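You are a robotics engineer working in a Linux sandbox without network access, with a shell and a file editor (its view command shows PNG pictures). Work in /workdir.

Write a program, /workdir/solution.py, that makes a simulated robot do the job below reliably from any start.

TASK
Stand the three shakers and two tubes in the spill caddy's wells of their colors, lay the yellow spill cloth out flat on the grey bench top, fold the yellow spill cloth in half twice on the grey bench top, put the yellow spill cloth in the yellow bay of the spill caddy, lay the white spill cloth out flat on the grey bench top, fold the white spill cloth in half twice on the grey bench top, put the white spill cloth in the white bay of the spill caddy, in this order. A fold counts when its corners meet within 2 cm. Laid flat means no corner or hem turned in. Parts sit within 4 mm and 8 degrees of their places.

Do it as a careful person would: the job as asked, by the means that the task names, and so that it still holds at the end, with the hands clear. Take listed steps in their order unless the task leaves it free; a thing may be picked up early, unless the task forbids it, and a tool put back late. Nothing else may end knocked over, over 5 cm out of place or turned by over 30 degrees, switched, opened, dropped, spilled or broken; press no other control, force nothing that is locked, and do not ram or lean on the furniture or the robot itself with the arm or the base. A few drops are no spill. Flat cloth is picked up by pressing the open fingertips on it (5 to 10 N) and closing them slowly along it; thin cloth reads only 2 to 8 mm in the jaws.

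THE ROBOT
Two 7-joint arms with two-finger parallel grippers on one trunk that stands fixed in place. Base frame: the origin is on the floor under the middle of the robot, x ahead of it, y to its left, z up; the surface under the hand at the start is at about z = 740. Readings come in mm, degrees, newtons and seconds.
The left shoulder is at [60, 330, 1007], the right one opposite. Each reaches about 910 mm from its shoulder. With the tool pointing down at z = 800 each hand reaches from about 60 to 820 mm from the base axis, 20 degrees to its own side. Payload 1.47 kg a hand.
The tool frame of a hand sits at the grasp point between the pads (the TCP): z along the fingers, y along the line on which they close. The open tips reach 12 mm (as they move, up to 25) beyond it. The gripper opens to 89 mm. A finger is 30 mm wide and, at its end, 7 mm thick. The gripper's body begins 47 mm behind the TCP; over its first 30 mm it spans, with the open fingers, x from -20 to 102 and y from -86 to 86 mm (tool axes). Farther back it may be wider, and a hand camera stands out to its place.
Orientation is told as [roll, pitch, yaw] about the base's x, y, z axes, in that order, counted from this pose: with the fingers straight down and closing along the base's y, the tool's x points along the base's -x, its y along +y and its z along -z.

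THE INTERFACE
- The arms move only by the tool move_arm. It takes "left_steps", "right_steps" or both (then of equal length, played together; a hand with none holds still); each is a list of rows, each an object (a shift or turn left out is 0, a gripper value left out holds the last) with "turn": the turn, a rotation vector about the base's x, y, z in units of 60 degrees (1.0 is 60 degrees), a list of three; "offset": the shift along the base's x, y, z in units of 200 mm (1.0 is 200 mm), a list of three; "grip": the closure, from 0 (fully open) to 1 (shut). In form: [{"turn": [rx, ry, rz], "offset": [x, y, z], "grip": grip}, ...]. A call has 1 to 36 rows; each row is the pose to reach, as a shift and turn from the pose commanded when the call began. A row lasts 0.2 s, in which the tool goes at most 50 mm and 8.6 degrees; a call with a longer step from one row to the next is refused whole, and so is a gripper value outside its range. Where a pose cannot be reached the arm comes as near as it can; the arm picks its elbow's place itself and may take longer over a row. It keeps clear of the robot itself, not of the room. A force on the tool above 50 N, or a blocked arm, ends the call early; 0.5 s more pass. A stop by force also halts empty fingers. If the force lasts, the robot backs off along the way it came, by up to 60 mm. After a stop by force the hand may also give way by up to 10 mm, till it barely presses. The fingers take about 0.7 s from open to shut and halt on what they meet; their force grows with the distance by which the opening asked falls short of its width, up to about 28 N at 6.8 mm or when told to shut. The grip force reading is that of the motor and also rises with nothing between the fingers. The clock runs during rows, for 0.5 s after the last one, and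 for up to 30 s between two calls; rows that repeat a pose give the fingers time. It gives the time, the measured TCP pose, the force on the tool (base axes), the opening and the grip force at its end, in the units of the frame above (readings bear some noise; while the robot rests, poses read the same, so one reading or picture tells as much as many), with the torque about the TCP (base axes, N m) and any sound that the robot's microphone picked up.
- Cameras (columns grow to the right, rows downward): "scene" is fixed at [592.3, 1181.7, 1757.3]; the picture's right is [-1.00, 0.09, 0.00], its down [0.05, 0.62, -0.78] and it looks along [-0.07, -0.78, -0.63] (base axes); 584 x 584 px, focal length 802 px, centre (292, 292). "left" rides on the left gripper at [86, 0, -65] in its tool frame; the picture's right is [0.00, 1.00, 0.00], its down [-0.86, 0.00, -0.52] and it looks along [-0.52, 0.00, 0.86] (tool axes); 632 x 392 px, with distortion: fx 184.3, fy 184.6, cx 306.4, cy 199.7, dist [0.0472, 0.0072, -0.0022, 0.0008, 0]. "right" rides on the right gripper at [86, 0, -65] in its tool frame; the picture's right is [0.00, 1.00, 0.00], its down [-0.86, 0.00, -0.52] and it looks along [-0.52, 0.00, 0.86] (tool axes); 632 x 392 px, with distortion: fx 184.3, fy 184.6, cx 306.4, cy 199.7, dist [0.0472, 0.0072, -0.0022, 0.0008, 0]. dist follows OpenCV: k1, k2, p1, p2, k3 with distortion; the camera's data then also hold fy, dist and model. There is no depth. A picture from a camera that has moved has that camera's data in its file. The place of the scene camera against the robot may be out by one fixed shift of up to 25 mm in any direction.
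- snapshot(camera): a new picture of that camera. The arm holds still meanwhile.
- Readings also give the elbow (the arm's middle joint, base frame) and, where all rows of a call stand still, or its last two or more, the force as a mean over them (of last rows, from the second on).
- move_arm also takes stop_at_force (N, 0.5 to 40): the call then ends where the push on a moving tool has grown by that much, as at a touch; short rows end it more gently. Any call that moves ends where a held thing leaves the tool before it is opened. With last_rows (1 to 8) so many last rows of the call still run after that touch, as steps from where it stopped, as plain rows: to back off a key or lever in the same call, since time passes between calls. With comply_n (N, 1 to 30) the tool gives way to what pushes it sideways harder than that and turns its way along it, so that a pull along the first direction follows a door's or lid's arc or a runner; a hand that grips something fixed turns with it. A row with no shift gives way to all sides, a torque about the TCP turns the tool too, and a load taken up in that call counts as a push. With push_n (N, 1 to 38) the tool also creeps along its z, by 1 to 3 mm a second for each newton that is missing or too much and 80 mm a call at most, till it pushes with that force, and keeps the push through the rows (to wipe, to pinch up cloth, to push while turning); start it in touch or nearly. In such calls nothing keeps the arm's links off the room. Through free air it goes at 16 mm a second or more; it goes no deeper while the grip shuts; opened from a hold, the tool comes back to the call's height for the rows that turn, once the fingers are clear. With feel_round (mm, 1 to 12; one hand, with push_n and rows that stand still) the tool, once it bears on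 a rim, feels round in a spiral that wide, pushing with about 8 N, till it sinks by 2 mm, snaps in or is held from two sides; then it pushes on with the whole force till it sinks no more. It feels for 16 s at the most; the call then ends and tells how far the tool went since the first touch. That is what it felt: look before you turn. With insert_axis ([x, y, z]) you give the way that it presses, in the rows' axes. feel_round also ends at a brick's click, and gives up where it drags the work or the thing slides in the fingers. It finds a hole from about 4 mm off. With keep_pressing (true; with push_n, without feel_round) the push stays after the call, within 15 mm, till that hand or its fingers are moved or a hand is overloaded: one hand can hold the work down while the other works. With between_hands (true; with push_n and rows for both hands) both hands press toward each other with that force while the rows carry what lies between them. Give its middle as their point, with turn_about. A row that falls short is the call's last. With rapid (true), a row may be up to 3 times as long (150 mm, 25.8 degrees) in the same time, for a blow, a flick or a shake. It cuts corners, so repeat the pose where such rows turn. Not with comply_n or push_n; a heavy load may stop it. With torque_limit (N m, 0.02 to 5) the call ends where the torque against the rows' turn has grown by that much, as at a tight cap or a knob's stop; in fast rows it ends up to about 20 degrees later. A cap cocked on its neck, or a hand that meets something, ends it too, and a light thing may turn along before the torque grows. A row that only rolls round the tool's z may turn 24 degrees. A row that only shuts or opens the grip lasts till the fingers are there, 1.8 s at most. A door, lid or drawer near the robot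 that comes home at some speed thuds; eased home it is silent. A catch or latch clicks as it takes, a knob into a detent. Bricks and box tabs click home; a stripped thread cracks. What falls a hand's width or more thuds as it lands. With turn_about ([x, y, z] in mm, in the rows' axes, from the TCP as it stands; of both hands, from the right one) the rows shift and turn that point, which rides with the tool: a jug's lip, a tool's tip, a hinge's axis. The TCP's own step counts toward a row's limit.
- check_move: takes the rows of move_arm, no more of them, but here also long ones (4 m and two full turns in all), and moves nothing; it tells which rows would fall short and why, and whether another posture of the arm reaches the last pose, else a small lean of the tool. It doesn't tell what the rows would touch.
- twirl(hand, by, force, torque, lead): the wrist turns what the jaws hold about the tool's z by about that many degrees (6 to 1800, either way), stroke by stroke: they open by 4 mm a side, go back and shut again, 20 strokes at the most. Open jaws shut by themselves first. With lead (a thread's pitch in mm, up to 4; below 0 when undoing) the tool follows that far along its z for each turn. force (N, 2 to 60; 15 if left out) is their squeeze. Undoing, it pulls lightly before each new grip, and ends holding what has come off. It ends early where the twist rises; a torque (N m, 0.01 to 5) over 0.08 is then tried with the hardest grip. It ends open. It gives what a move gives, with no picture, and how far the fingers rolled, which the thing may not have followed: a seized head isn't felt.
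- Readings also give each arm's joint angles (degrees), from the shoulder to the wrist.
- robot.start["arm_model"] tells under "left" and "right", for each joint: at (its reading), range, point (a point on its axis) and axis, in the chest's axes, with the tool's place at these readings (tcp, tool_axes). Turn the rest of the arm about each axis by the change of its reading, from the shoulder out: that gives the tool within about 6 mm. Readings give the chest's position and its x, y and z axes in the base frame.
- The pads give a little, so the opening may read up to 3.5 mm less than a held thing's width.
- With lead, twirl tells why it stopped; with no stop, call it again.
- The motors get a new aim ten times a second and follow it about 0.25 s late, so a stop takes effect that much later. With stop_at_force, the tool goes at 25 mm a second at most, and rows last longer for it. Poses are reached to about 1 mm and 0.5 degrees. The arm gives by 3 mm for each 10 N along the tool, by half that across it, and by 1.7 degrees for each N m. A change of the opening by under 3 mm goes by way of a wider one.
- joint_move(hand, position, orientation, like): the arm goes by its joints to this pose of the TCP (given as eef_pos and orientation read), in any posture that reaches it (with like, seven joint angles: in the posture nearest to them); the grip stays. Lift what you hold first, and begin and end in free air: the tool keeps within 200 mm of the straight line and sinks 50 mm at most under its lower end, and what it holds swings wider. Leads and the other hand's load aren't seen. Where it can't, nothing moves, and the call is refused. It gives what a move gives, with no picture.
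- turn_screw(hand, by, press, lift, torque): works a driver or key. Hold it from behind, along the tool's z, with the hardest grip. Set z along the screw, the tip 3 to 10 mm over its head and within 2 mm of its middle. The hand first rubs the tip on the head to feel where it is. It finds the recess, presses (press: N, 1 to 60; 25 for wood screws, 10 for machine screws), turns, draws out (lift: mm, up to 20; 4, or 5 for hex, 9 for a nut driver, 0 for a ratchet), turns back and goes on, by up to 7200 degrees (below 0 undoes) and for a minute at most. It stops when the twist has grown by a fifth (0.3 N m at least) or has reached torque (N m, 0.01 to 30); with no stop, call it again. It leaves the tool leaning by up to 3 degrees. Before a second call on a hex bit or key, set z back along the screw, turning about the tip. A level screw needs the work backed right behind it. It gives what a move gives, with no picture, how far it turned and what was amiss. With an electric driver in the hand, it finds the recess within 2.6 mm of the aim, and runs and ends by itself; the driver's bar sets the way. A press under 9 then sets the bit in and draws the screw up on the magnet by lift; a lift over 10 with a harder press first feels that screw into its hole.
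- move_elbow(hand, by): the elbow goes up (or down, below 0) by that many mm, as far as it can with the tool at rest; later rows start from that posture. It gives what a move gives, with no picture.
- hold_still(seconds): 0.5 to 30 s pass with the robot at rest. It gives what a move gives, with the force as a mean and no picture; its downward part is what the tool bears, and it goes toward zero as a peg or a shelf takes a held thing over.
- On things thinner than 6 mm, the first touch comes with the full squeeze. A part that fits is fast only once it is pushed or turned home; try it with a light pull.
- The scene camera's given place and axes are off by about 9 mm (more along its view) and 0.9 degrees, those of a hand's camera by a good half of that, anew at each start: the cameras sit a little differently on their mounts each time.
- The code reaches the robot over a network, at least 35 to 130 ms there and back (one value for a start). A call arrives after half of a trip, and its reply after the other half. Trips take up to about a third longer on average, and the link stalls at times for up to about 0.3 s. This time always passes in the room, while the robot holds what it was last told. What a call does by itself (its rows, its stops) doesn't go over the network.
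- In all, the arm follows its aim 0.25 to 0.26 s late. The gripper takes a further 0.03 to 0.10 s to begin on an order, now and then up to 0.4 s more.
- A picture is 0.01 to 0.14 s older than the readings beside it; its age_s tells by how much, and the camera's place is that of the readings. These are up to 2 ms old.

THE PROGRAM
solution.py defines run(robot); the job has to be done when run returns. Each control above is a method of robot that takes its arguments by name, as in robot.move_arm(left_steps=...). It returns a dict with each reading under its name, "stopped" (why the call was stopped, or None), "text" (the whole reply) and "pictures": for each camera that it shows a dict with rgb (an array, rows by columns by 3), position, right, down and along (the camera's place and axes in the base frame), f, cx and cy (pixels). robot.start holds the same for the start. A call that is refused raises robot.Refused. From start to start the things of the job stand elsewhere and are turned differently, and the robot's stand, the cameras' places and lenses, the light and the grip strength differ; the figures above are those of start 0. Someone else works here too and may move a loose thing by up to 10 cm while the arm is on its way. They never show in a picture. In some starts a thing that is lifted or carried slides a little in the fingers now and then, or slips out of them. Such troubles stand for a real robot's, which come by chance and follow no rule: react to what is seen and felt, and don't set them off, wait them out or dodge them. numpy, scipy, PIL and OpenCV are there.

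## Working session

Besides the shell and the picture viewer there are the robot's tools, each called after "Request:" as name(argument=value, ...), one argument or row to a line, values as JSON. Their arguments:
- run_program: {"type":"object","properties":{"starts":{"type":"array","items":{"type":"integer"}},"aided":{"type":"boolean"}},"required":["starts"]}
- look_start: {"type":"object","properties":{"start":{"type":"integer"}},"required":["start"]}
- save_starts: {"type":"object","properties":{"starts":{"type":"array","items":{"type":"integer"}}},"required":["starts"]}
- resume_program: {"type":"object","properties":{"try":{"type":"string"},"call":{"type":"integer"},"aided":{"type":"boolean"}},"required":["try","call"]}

Start 0 reads:
t: 0.0
left_eef_pos: [400.4, 232.3, 1066.2]
left_orientation: [0.0, 0.0, 0.0]
left_contact_force: [-0.4, -0.2, -0.3]
left_moment: [0.01, 0.01, 0.04]
left_opening: 88.6
left_grip_force: 0.2
left_joint angles: [36.2, -25.5, -16.0, 124.1, -6.9, 80.6, -157.2]
left_elbow: [3.5, 388.6, 1293.3]
right_eef_pos: [446.4, -121.7, 1051.7]
right_orientation: [0.0, 0.0, 0.0]
right_contact_force: [-0.3, -0.4, -0.5]
right_moment: [-0.02, 0.01, -0.02]
right_opening: 88.7
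right_grip_force: 0.0
right_joint angles: [42.9, -8.1, -13.6, 111.6, -2.0, 76.3, -150.0]
right_elbow: [77.0, -332.2, 1307.1]
chest position: [0.0, 0.1, 1007.1]
chest axes: [[1.0, 0.0, 0.0], [0.0, 1.0, 0.0], [0.0, 0.0, 1.0]]
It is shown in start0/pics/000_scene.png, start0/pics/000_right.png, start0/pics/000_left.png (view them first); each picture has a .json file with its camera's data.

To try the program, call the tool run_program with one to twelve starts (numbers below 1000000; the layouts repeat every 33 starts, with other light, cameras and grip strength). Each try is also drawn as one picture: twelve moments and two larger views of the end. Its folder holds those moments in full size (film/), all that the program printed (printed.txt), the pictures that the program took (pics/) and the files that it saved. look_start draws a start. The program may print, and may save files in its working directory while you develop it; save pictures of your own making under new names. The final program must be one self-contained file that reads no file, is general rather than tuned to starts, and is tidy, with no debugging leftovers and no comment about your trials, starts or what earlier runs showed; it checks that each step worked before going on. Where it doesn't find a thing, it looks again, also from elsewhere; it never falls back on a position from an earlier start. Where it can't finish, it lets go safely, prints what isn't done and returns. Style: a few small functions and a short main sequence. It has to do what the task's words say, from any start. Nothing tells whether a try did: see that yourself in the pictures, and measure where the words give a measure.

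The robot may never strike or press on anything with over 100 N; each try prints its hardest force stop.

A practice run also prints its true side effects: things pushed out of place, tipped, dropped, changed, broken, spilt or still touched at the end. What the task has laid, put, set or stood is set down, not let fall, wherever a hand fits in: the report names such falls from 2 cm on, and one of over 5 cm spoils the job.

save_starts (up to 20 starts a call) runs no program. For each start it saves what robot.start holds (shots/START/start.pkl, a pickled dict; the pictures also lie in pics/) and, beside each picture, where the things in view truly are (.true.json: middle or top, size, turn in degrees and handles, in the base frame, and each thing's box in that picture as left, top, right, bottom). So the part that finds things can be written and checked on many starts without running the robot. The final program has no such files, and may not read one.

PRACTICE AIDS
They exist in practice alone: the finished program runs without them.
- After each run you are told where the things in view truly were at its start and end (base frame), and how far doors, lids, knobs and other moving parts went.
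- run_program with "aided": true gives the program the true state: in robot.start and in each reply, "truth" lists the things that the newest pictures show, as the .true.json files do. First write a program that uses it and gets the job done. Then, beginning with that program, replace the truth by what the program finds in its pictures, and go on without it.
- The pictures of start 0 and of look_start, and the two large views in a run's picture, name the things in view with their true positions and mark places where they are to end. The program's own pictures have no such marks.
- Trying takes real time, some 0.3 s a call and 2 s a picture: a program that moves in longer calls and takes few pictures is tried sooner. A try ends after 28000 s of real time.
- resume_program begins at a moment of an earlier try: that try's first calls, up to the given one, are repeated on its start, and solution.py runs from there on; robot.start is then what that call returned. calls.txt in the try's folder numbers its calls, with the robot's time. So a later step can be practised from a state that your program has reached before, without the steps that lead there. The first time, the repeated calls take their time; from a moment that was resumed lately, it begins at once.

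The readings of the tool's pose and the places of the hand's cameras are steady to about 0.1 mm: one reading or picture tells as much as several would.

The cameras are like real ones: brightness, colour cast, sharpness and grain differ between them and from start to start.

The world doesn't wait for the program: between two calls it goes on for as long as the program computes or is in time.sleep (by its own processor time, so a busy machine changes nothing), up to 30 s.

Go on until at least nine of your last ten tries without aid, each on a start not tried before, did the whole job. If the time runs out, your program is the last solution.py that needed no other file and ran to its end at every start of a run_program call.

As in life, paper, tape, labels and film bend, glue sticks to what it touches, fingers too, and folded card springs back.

```bash
cd /workdir; ls -laR . | head -50; cat start0/pics/*.json; nproc; free -g; python3 -V; pip list 2>/dev/null
```

```text
.:
total 16
drwxr-xr-x  4 agent agent 4096 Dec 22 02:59 .
drwxr-xr-x 22 root  root  4096 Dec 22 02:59 ..
drwxr-xr-x  2 agent agent 4096 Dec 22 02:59 pics
drwxr-xr-x  3 agent agent 4096 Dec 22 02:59 start0

./pics:
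total 8
drwxr-xr-x 2 agent agent 4096 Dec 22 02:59 .
drwxr-xr-x 4 agent agent 4096 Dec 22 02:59 ..

./start0:
total 12
drwxr-xr-x 3 agent agent 4096 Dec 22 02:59 .
drwxr-xr-x 4 agent agent 4096 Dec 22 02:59 ..
drwxr-xr-x 2 agent agent 4096 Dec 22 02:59 pics

./start0/pics:
total 1036
drwxr-xr-x 2 agent agent   4096 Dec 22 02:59 .
drwxr-xr-x 3 agent agent   4096 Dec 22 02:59 ..
-rw-r--r-- 1 agent agent    273 Jan  1  1970 000_left.json
-rw-r--r-- 1 agent agent 304736 Jan  1  1970 000_left.png
-rw-r--r-- 1 agent agent    274 Jan  1  1970 000_right.json
-rw-r--r-- 1 agent agent 308945 Jan  1  1970 000_right.png
-rw-r--r-- 1 agent agent    196 Jan  1  1970 000_scene.json
-rw-r--r-- 1 agent agent 420200 Jan  1  1970 000_scene.png
{"position": [313.9, 232.5, 1130.9], "right": [0.0021, 1.0, -0.0006], "down": [0.8558, -0.0015, 0.5172], "along": [0.5172, -0.0015, -0.8558], "f": 184.3, "cx": 306.4, "cy": 199.7, "fy": 184.6, "dist": [0.0472, 0.0072, -0.0022, 0.0008, 0], "model": "radial", "age_s": 0.074}{"position": [360.4, -122.0, 1115.6], "right": [0.0016, 1.0, -0.0007], "down": [0.8558, -0.0011, 0.5174], "along": [0.5174, -0.0015, -0.8558], "f": 184.3, "cx": 306.4, "cy": 199.7, "fy": 184.6, "dist": [0.0472, 0.0072, -0.0022, 0.0008, 0], "model": "radial", "age_s": 0.074}{"position": [592.3, 1181.7, 1757.3], "right": [-0.9963, 0.0859, 0.0], "down": [0.0538, 0.6242, -0.7794], "along": [-0.067, -0.7765, -0.6265], "f": 802.3, "cx": 292.0, "cy": 292.0, "age_s": 0.077}2
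               total        used        free      shared  buff/cache   available
Mem:               3           0           3           0           0           3
Swap:              0           0           0
Python 3.13.15
```

View /workdir/start0/pics/000_scene.png

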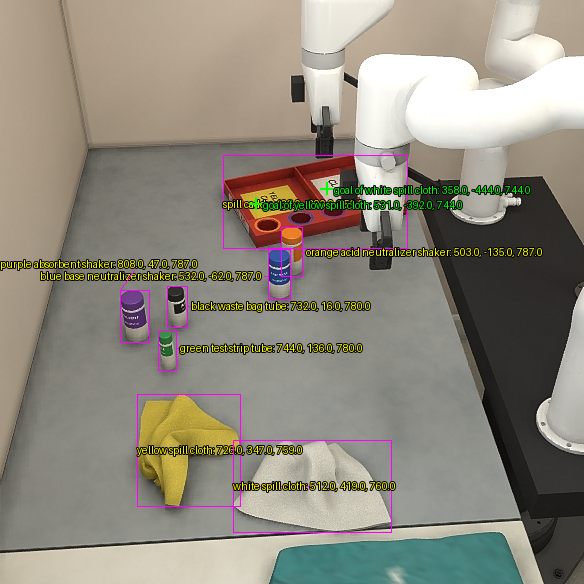

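View /workdir/start0/pics/000_right.png

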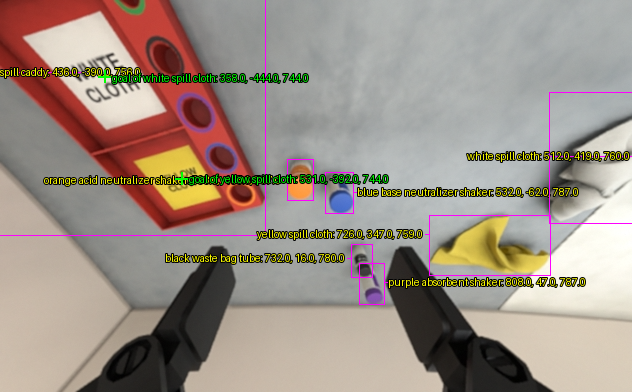

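View /workdir/start0/pics/000_left.png

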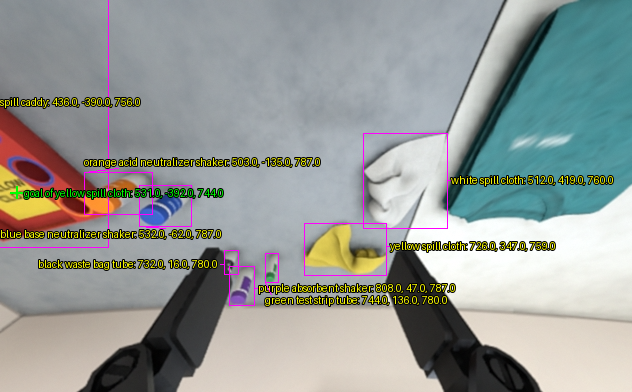

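Request:
save_starts(
  starts=[0,1,2,3,4,5,6,7,8,9,10,11,12,13,14,15,16,17,18,19],
)

```text
shots/0: start.pkl, pics/000_scene.true.json, pics/000_right.true.json, pics/000_left.true.json
shots/1: start.pkl, pics/000_scene.true.json, pics/000_right.true.json, pics/000_left.true.json
shots/2: start.pkl, pics/000_scene.true.json, pics/000_right.true.json, pics/000_left.true.json
shots/3: start.pkl, pics/000_scene.true.json, pics/000_right.true.json, pics/000_left.true.json
shots/4: start.pkl, pics/000_scene.true.json, pics/000_right.true.json, pics/000_left.true.json
shots/5: start.pkl, pics/000_scene.true.json, pics/000_right.true.json, pics/000_left.true.json
shots/6: start.pkl, pics/000_scene.true.json, pics/000_right.true.json, pics/000_left.true.json
shots/7: start.pkl, pics/000_scene.true.json, pics/000_right.true.json, pics/000_left.true.json
shots/8: start.pkl, pics/000_scene.true.json, pics/000_right.true.json, pics/000_left.true.json
shots/9: start.pkl, pics/000_scene.true.json, pics/000_right.true.json, pics/000_left.true.json
shots/10: start.pkl, pics/000_scene.true.json, pics/000_right.true.json, pics/000_left.true.json
shots/11: start.pkl, pics/000_scene.true.json, pics/000_right.true.json, pics/000_left.true.json
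shots/12: start.pkl, pics/000_scene.true.json, pics/000_right.true.json, pics/000_left.true.json
shots/13: start.pkl, pics/000_scene.true.json, pics/000_right.true.json, pics/000_left.true.json
shots/14: start.pkl, pics/000_scene.true.json, pics/000_right.true.json, pics/000_left.true.json
shots/15: start.pkl, pics/000_scene.true.json, pics/000_right.true.json, pics/000_left.true.json
shots/16: start.pkl, pics/000_scene.true.json, pics/000_right.true.json, pics/000_left.true.json
shots/17: start.pkl, pics/000_scene.true.json, pics/000_right.true.json, pics/000_left.true.json
shots/18: start.pkl, pics/000_scene.true.json, pics/000_right.true.json, pics/000_left.true.json
shots/19: start.pkl, pics/000_scene.true.json, pics/000_right.true.json, pics/000_left.true.json
```

Request:
save_starts(
  starts=[20,21,22,23,24,25,26,27,28,29,30,31,32],
)

```text
shots/20: start.pkl, pics/000_scene.true.json, pics/000_right.true.json, pics/000_left.true.json
shots/21: start.pkl, pics/000_scene.true.json, pics/000_right.true.json, pics/000_left.true.json
shots/22: start.pkl, pics/000_scene.true.json, pics/000_right.true.json, pics/000_left.true.json
shots/23: start.pkl, pics/000_scene.true.json, pics/000_right.true.json, pics/000_left.true.json
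shots/24: start.pkl, pics/000_scene.true.json, pics/000_right.true.json, pics/000_left.true.json
shots/25: start.pkl, pics/000_scene.true.json, pics/000_right.true.json, pics/000_left.true.json
shots/26: start.pkl, pics/000_scene.true.json, pics/000_right.true.json, pics/000_left.true.json
shots/27: start.pkl, pics/000_scene.true.json, pics/000_right.true.json, pics/000_left.true.json
shots/28: start.pkl, pics/000_scene.true.json, pics/000_right.true.json, pics/000_left.true.json
shots/29: start.pkl, pics/000_scene.true.json, pics/000_right.true.json, pics/000_left.true.json
shots/30: start.pkl, pics/000_scene.true.json, pics/000_right.true.json, pics/000_left.true.json
shots/31: start.pkl, pics/000_scene.true.json, pics/000_right.true.json, pics/000_left.true.json
shots/32: start.pkl, pics/000_scene.true.json, pics/000_right.true.json, pics/000_left.true.json
```

```bash
cd /workdir; ls shots/0 shots/0/pics; cat shots/0/pics/000_scene.true.json; python3 -c "
import pickle
d=pickle.load(open('shots/0/start.pkl','rb'))
for k,v in d.items():
    if k!='pictures': print(k,':',v)
print({k:{a:(b if a!='rgb' else b.shape) for a,b in v.items()} for k,v in d['pictures'].items()})
"; python3 -c "
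import cv2,scipy,numpy,PIL;print(cv2.__version__,scipy.__version__,numpy.__version__,PIL.__version__)"; python3 -c "help('modules')" 2>/dev/null | tail -80; which gcc g++ cc
```

```text
shots/0:
pics
start.pkl

shots/0/pics:
000_left.json
000_left.png
000_left.true.json
000_right.json
000_right.png
000_right.true.json
000_scene.json
000_scene.png
000_scene.true.json
{"time_s": 0.0, "things": [{"name": "spill caddy", "centre": [436.0, -390.0, 756.0], "size": [248.0, 364.0, 32.0], "yaw": 107.0, "tilt": 0, "foot_top_z": [740.0, 772.0], "box": [223, 155, 407, 248]}, {"name": "orange acid neutralizer shaker", "centre": [503.0, -135.0, 787.0], "size": [42.0, 42.0, 95.0], "yaw": -74.0, "tilt": 0, "foot_top_z": [740.0, 835.0], "box": [281, 227, 302, 276]}, {"name": "blue base neutralizer shaker", "centre": [532.0, -62.0, 787.0], "size": [42.0, 42.0, 95.0], "yaw": 178.0, "tilt": 0, "foot_top_z": [740.0, 835.0], "box": [268, 249, 290, 299]}, {"name": "purple absorbent shaker", "centre": [808.0, 47.0, 787.0], "size": [42.0, 42.0, 95.0], "yaw": 160.0, "tilt": 0, "foot_top_z": [740.0, 835.0], "box": [120, 290, 149, 342]}, {"name": "black waste bag tube", "centre": [732.0, 16.0, 780.0], "size": [32.0, 32.0, 80.0], "yaw": -96.0, "tilt": 0, "foot_top_z": [740.0, 820.0], "box": [167, 286, 187, 327]}, {"name": "green test strip tube", "centre": [744.0, 136.0, 780.0], "size": [24.0, 24.0, 80.0], "yaw": 138.0, "tilt": 0, "foot_top_z": [740.0, 820.0], "box": [158, 330, 176, 370]}, {"name": "yellow spill cloth", "centre": [726.0, 347.0, 759.0], "corners": [[620.0, 342.0, 743.0], [779.0, 224.0, 743.0], [784.0, 343.0, 743.0], [713.0, 452.0, 755.0]], "top_z": 807.0, "box": [137, 394, 240, 506]}, {"name": "grey bench top", "top": [599.0, -98.0, 740.0], "size": [1192.0, 790.0], "yaw": -90.0}, {"name":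 "yellow bay of the spill caddy", "top": [531.0, -392.0, 744.0], "size": [180.0, 176.0], "yaw": 107.0}, {"name": "white spill cloth", "centre": [512.0, 419.0, 760.0], "corners": [[397.0, 498.0, 743.0], [466.0, 353.0, 756.0], [632.0, 450.0, 743.0], [618.0, 464.0, 744.0]], "top_z": 803.0, "box": [233, 440, 391, 532]}, {"name": "white bay of the spill caddy", "top": [358.0, -444.0, 744.0], "size": [180.0, 176.0], "yaw": 107.0}]}stopped : None
text : t: 0.0
left_eef_pos: [400.4, 232.3, 1066.2]
left_orientation: [0.0, 0.0, 0.0]
left_contact_force: [-0.4, -0.2, -0.3]
left_moment: [0.01, 0.01, 0.04]
left_opening: 88.6
left_grip_force: 0.2
left_joint angles: [36.2, -25.5, -16.0, 124.1, -6.9, 80.6, -157.2]
left_elbow: [3.5, 388.6, 1293.3]
right_eef_pos: [446.4, -121.7, 1051.7]
right_orientation: [0.0, 0.0, 0.0]
right_contact_force: [-0.3, -0.4, -0.5]
right_moment: [-0.02, 0.01, -0.02]
right_opening: 88.7
right_grip_force: 0.0
right_joint angles: [42.9, -8.1, -13.6, 111.6, -2.0, 76.3, -150.0]
right_elbow: [77.0, -332.2, 1307.1]
chest position: [0.0, 0.1, 1007.1]
chest axes: [[1.0, 0.0, 0.0], [0.0, 1.0, 0.0], [0.0, 0.0, 1.0]]
t : 0.0
left_eef_pos : [400.4, 232.3, 1066.2]
left_orientation : [0.0, 0.0, 0.0]
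left_contact_force : [-0.4, -0.2, -0.3]
left_moment : [0.01, 0.01, 0.04]
left_opening : 88.6
left_grip_force : 0.2
left_joint angles : [36.2, -25.5, -16.0, 124.1, -6.9, 80.6, -157.2]
left_elbow : [3.5, 388.6, 1293.3]
right_eef_pos : [446.4, -121.7, 1051.7]
right_orientation : [0.0, 0.0, 0.0]
right_contact_force : [-0.3, -0.4, -0.5]
right_moment : [-0.02, 0.01, -0.02]
right_opening : 88.7
right_grip_force : 0.0
right_joint angles : [42.9, -8.1, -13.6, 111.6, -2.0, 76.3, -150.0]
right_elbow : [77.0, -332.2, 1307.1]
chest position : [0.0, 0.1, 1007.1]
chest axes : [[1.0, 0.0, 0.0], [0.0, 1.0, 0.0], [0.0, 0.0, 1.0]]
arm_model : {'left': {'at': [36.2, -25.46, -15.99, 124.1, -6.9, 80.57, -157.17], 'range': [[-175.0, 175.0], [-116.0, 118.0], [-175.0, 175.0], [-3.0, 181.0], [-175.0, 175.0], [-95.0, 178.0], [-175.0, 175.0]], 'point': [[60.0, 330.0, 0.0], [60.0, 330.0, 0.0], [-41.7, 404.4, 264.5], [3.7, 389.2, 286.2], [330.3, 261.7, 306.0], [330.3, 261.7, 306.0], [400.3, 232.2, 209.0]], 'axis': [[0.0, 0.0, -1.0], [0.5907, 0.8069, 0.0], [0.3469, -0.254, -0.9028], [0.3672, 0.9226, -0.1184], [-0.9092, 0.3829, 0.1639], [0.3881, 0.9216, 0.0], [0.0, 0.0, 1.0]], 'slides': [False, False, False, False, False, False, False], 'tcp': [400.3, 232.2, 59.2], 'tool_axes': [[-1.0, 0.0001, 0.0], [0.0001, 1.0, 0.0], [0.0, 0.0, -1.0]]}, 'right': {'at': [42.94, -8.13, -13.57, 111.59, -1.97, 76.32, -150.04], 'range': [[-175.0, 175.0], [-116.0, 118.0], [-175.0, 175.0], [-3.0, 181.0], [-175.0, 175.0], [-95.0, 178.0], [-175.0, 175.0]], 'point': [[60.0, -330.0, 0.0], [60.0, -330.0, 0.0], [29.7, -358.2, 290.1], [75.0, -332.8, 297.3], [380.5, -159.8, 291.6], [380.5, -159.8, 291.6], [446.4, -121.8, 194.6]], 'axis': [[0.0, 0.0, 1.0], [-0.6813, 0.7321, 0.0], [-0.1035, -0.0963, 0.99], [-0.4921, 0.8699, 0.0332],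 [0.8418, 0.4853, -0.2364], [-0.4995, 0.8663, -0.0002], [0.0002, -0.0001, -1.0]], 'slides': [False, False, False, False, False, False, False], 'tcp': [446.4, -121.8, 44.8], 'tool_axes': [[-1.0, -0.0001, -0.0002], [-0.0001, 1.0, -0.0001], [0.0002, -0.0001, -1.0]]}}
{'scene': {'position': array([ 592.3, 1181.7, 1757.3]), 'right': array([-0.9963,  0.0859,  0.    ]), 'down': array([ 0.0538,  0.6242, -0.7794]), 'along': array([-0.067 , -0.7765, -0.6265]), 'f': 802.3, 'cx': 292.0, 'cy': 292.0, 'age_s': 0.077, 'rgb': (584, 584, 3)}, 'right': {'position': array([ 360.4, -122. , 1115.6]), 'right': array([ 1.6e-03,  1.0e+00, -7.0e-04]), 'down': array([ 0.8558, -0.0011,  0.5174]), 'along': array([ 0.5174, -0.0015, -0.8558]), 'f': 184.3, 'cx': 306.4, 'cy': 199.7, 'fy': 184.6, 'dist': array([ 0.0472,  0.0072, -0.0022,  0.0008,  0.    ]), 'model': 'radial', 'age_s': 0.074, 'rgb': (392, 632, 3)}, 'left': {'position': array([ 313.9,  232.5, 1130.9]), 'right': array([ 2.1e-03,  1.0e+00, -6.0e-04]), 'down': array([ 0.8558, -0.0015,  0.5172]), 'along': array([ 0.5172, -0.0015, -0.8558]), 'f': 184.3, 'cx': 306.4, 'cy': 199.7, 'fy': 184.6, 'dist': array([ 0.0472,  0.0072, -0.0022,  0.0008,  0.    ]), 'model': 'radial', 'age_s': 0.074, 'rgb': (392, 632, 3)}}
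4.12.0 1.16.1 2.3.5 12.3.0
__future__          _string             fileinput           resource
__hello__           _strptime           fnmatch             rlcompleter
__phello__          _struct             fractions           robot_link
_abc                _suggestions        fsspec              runpy
_aix_support        _symtable           ftplib              sched
_android_support    _sysconfig          functools           scipy
_apple_support      _sysconfigdata__linux_x86_64-linux-gnu gc                  secrets
_ast                _testbuffer         genericpath         select
_asyncio            _testcapi           getopt              selectors
_bisect             _testclinic         getpass             shelve
_blake2             _testclinic_limited gettext             shlex
_bz2                _testexternalinspection glfw                shutil
_codecs             _testimportmultiple glob                signal
_codecs_cn          _testinternalcapi   graphlib            site
_codecs_hk          _testlimitedcapi    grp                 smtplib
_codecs_iso2022     _testmultiphase     gzip                socket
_codecs_jp          _testsinglephase    hashlib             socketserver
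_codecs_kr          _thread             heapq               sqlite3
_codecs_tw          _threading_local    hmac                sre_compile
_collections        _tokenize           html                sre_constants
_collections_abc    _tracemalloc        http                sre_parse
_colorize           _typing             idlelib             ssl
_compat_pickle      _uuid               imaplib             stat
_compression        _warnings           importlib           statistics
_contextvars        _weakref            importlib_resources string
_csv                _weakrefset         inspect             stringprep
_ctypes             _xxtestfuzz         io                  struct
_ctypes_test        _zoneinfo           ipaddress           subprocess
_curses             abc                 itertools           symtable
_curses_panel       absl                json                sys
_datetime           antigravity         keyword             sysconfig
_dbm                argparse            linecache           syslog
_decimal            array               locale              tabnanny
_elementtree        ast                 logging             tarfile
_functools          asyncio             lzma                tempfile
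_gdbm               atexit              mailbox             termios
_hashlib            base64              marshal             test
_heapq              bdb                 math                textwrap
_imp                binascii            mimetypes           this
_interpchannels     bisect              mmap                threading
_interpqueues       builtins            modulefinder        time
_interpreters       bz2                 mujoco              timeit
_io                 cProfile            multiprocessing     tkinter
_ios_support        calendar            netrc               token
_json               cmath               ntpath              tokenize
_locale             cmd                 nturl2path          tomllib
_lsprof             code                numbers             trace
_lzma               codecs              numpy               traceback
_markupbase         codeop              opcode              tracemalloc
_md5                collections         operator            tty
_multibytecodec     colorsys            optparse            turtle
_multiprocessing    compileall          os                  turtledemo
_opcode             concurrent          pathlib             types
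_opcode_metadata    configparser        pdb                 typing
_operator           contextlib          pickle              typing_extensions
_osx_support        contextvars         pickletools         unicodedata
_pickle             copy                pkgutil             unittest
_posixshmem         copyreg             platform            urllib
_posixsubprocess    csv                 plistlib            uuid
_py_abc             ctypes              poplib              venv
_pydatetime         curses              posix               warnings
_pydecimal          cv2                 posixpath           wave
_pyio               dataclasses         pprint              weakref
_pylong             datetime            profile             webbrowser
_pyrepl             dbm                 pstats              wsgiref
_queue              decimal             pty                 xml
_random             difflib             pwd                 xmlrpc
_sha1               dis                 py_compile          xxlimited
_sha2               doctest             pyclbr              xxlimited_35
_sha3               email               pydoc               xxsubtype
_signal             encodings           pydoc_data          zipapp
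_sitebuiltins       ensurepip           pyexpat             zipfile
_socket             enum                queue               zipimport
_sqlite3            errno               quopri              zipp
_sre                etils               random              zlib
_ssl                faulthandler        re                  zoneinfo

Enter any module name to get more help.  Or, type "modules spam" to search
for modules whose name or summary contain the string "spam".
which: no gcc in (/usr/local/sbin:/usr/local/bin:/usr/sbin:/usr/bin:/sbin:/bin)
which: no g++ in (/usr/local/sbin:/usr/local/bin:/usr/sbin:/usr/bin:/sbin:/bin)
which: no cc in (/usr/local/sbin:/usr/local/bin:/usr/sbin:/usr/bin:/sbin:/bin)
```

```bash
cd /workdir; mkdir -p dev/view; cat > dev/mont.py <<'E'
import sys, numpy as np, cv2
def mont(ims, cols, scale=1.0):
    ims=[cv2.resize(i,None,fx=scale,fy=scale,interpolation=cv2.INTER_AREA if scale<1 else cv2.INTER_CUBIC) if scale!=1 else i for i in ims]
    h=max(i.shape[0] for i in ims); w=max(i.shape[1] for i in ims)
    rows=(len(ims)+cols-1)//cols
    out=np.zeros((rows*h,cols*w,3),np.uint8)
    for k,i in enumerate(ims):
        if i.ndim==2: i=cv2.cvtColor(i,cv2.COLOR_GRAY2BGR)
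        out[k//cols*h:k//cols*h+i.shape[0],k%cols*w:k%cols*w+i.shape[1]]=i
    return out
if __name__=='__main__':
    out,cols,scale=sys.argv[1],int(sys.argv[2]),float(sys.argv[3])
    ims=[]
    for f in sys.argv[4:]:
        i=cv2.imread(f); cv2.putText(i,f[-28:],(4,16),0,0.5,(0,0,255),1); ims.append(i)
    cv2.imwrite(out,mont(ims,cols,scale))
E
python3 dev/mont.py dev/view/a.png 4 0.8 $(for i in $(seq 0 11); do echo shots/$i/pics/000_scene.png; done)
python3 dev/mont.py dev/view/b.png 4 0.8 $(for i in $(seq 12 23); do echo shots/$i/pics/000_scene.png; done)
python3 dev/mont.py dev/view/c.png 4 0.8 $(for i in $(seq 24 32); do echo shots/$i/pics/000_scene.png; done)
python3 - <<'E'
import json,pickle,numpy as np
for s in range(33):
    T={}
    for c in ('scene','left','right'):
        for t in json.load(open(f'shots/{s}/pics/000_{c}.true.json'))['things']: T[t['name']]=t
    d=pickle.load(open(f'shots/{s}/start.pkl','rb'))
    f=lambda v:','.join(str(int(x)) for x in v)
    b=T['grey bench top'];c=T['spill caddy']
    print(s,'bench',f(b['top']),f(b['size']),b['yaw'],'| caddy',f(c['centre']),f(c['size']),c['yaw'],'| Y',f(T['yellow spill cloth']['centre']),'W',f(T['white spill cloth']['centre']),'| cam',f(d['pictures']['scene']['position']), len(T))
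E
```

```text
0 bench 599,-98,740 1192,790 -90.0 | caddy 436,-390,756 248,364,32 107.0 | Y 726,347,759 W 512,419,760 | cam 592,1181,1757 11
1 bench 599,-298,740 1192,790 -90.0 | caddy 486,-545,756 248,364,32 67.0 | Y 726,147,759 W 576,238,758 | cam 621,1300,2086 11
2 bench 599,-98,740 1192,790 -90.0 | caddy 508,-347,756 248,364,32 -49.0 | Y 725,347,759 W 517,435,761 | cam 645,816,1642 11
3 bench 599,-198,740 1192,790 -90.0 | caddy 517,-452,756 248,364,32 -42.0 | Y 725,247,759 W 576,338,758 | cam 761,957,1898 11
4 bench 649,-148,740 1192,790 -90.0 | caddy 653,-389,756 248,364,32 -117.0 | Y 776,297,759 W 574,363,759 | cam 819,762,1612 12
5 bench 599,-98,740 1192,790 -90.0 | caddy 585,-320,756 248,364,32 82.0 | Y 725,347,759 W 576,438,758 | cam 610,865,2092 12
6 bench 649,-298,740 1192,790 -90.0 | caddy 492,-534,756 248,364,32 -22.0 | Y 776,147,759 W 626,238,758 | cam 606,784,1501 11
7 bench 649,-148,740 1192,790 -90.0 | caddy 504,-447,756 248,364,32 91.0 | Y 775,297,759 W 572,371,759 | cam 714,777,1655 11
8 bench 599,-98,740 1192,790 -90.0 | caddy 523,-389,756 248,364,32 68.0 | Y 725,347,759 W 509,438,758 | cam 808,701,1736 12
9 bench 599,-198,740 1192,790 -90.0 | caddy 444,-239,756 248,364,32 -20.0 | Y 726,248,759 W 576,338,758 | cam 708,613,1740 11
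10 bench 599,-198,740 1192,790 -90.0 | caddy 609,-367,756 248,364,32 -80.0 | Y 725,247,759 W 576,338,758 | cam 690,577,1781 11
11 bench 599,-98,740 1192,790 -90.0 | caddy 563,-393,756 248,364,32 108.0 | Y 726,348,760 W 576,438,758 | cam 737,607,1833 11
12 bench 599,-248,740 1192,790 -90.0 | caddy 491,-575,756 248,364,32 123.0 | Y 726,197,759 W 529,247,758 | cam 778,746,1597 11
13 bench 599,-98,740 1192,790 -90.0 | caddy 470,-356,756 248,364,32 113.0 | Y 726,347,759 W 527,409,758 | cam 619,850,1601 11
14 bench 599,-198,740 1192,790 -90.0 | caddy 475,-445,756 248,364,32 -118.0 | Y 725,247,759 W 576,338,758 | cam 762,770,2085 11
15 bench 599,-98,740 1192,790 -90.0 | caddy 416,-347,756 248,364,32 156.0 | Y 726,347,759 W 576,438,758 | cam 662,811,1667 11
16 bench 599,-248,740 1192,790 -90.0 | caddy 490,-494,756 248,364,32 -6.0 | Y 726,197,759 W 576,288,758 | cam 527,611,1780 11
17 bench 649,-148,740 1192,790 -90.0 | caddy 612,-366,756 248,364,32 -179.0 | Y 775,297,759 W 626,388,758 | cam 884,1031,1827 12
18 bench 599,-148,740 1192,790 -90.0 | caddy 550,-353,756 248,364,32 85.0 | Y 726,297,759 W 576,388,758 | cam 747,1082,1775 11
19 bench 649,-48,740 1192,790 -90.0 | caddy 591,-349,756 248,364,32 160.0 | Y 775,397,759 W 576,478,758 | cam 659,911,1591 11
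20 bench 599,-298,740 1192,790 -90.0 | caddy 572,-628,756 248,364,32 105.0 | Y 726,147,759 W 576,238,758 | cam 600,466,1902 11
21 bench 649,-148,740 1192,790 -90.0 | caddy 584,-456,756 248,364,32 -174.0 | Y 775,297,759 W 626,388,758 | cam 550,785,1609 11
22 bench 599,2,740 1192,790 -90.0 | caddy 471,-298,756 248,364,32 115.0 | Y 726,447,759 W 576,538,758 | cam 843,843,1697 11
23 bench 649,-148,740 1192,790 -90.0 | caddy 640,-447,756 248,364,32 90.0 | Y 775,297,759 W 626,388,758 | cam 515,857,1514 11
24 bench 599,-198,740 1192,790 -90.0 | caddy 458,-340,756 248,364,32 144.0 | Y 726,247,759 W 576,338,758 | cam 734,615,1737 11
25 bench 649,-148,740 1192,790 -90.0 | caddy 526,-443,756 248,364,32 126.0 | Y 775,297,759 W 557,368,759 | cam 607,964,1949 11
26 bench 649,-48,740 1192,790 -90.0 | caddy 616,-309,756 248,364,32 70.0 | Y 776,397,759 W 559,485,759 | cam 776,871,1635 11
27 bench 599,-198,740 1192,790 -90.0 | caddy 587,-410,756 248,364,32 29.0 | Y 728,248,761 W 576,338,758 | cam 420,465,1873 11
28 bench 599,-98,740 1192,790 -90.0 | caddy 628,-210,756 248,364,32 97.0 | Y 726,347,759 W 576,438,758 | cam 760,754,1708 11
29 bench 599,-98,740 1192,790 -90.0 | caddy 405,-348,756 248,364,32 9.0 | Y 726,347,759 W 576,438,758 | cam -48,449,1775 11
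30 bench 599,-198,740 1192,790 -90.0 | caddy 475,-381,756 248,364,32 96.0 | Y 725,247,759 W 523,331,759 | cam 665,631,1753 11
31 bench 599,-198,740 1192,790 -90.0 | caddy 475,-371,756 248,364,32 113.0 | Y 725,247,759 W 576,338,758 | cam 794,462,1861 11
32 bench 599,-248,740 1192,790 -90.0 | caddy 448,-481,756 248,364,32 -69.0 | Y 726,197,759 W 576,288,758 | cam 659,760,1586 11
```

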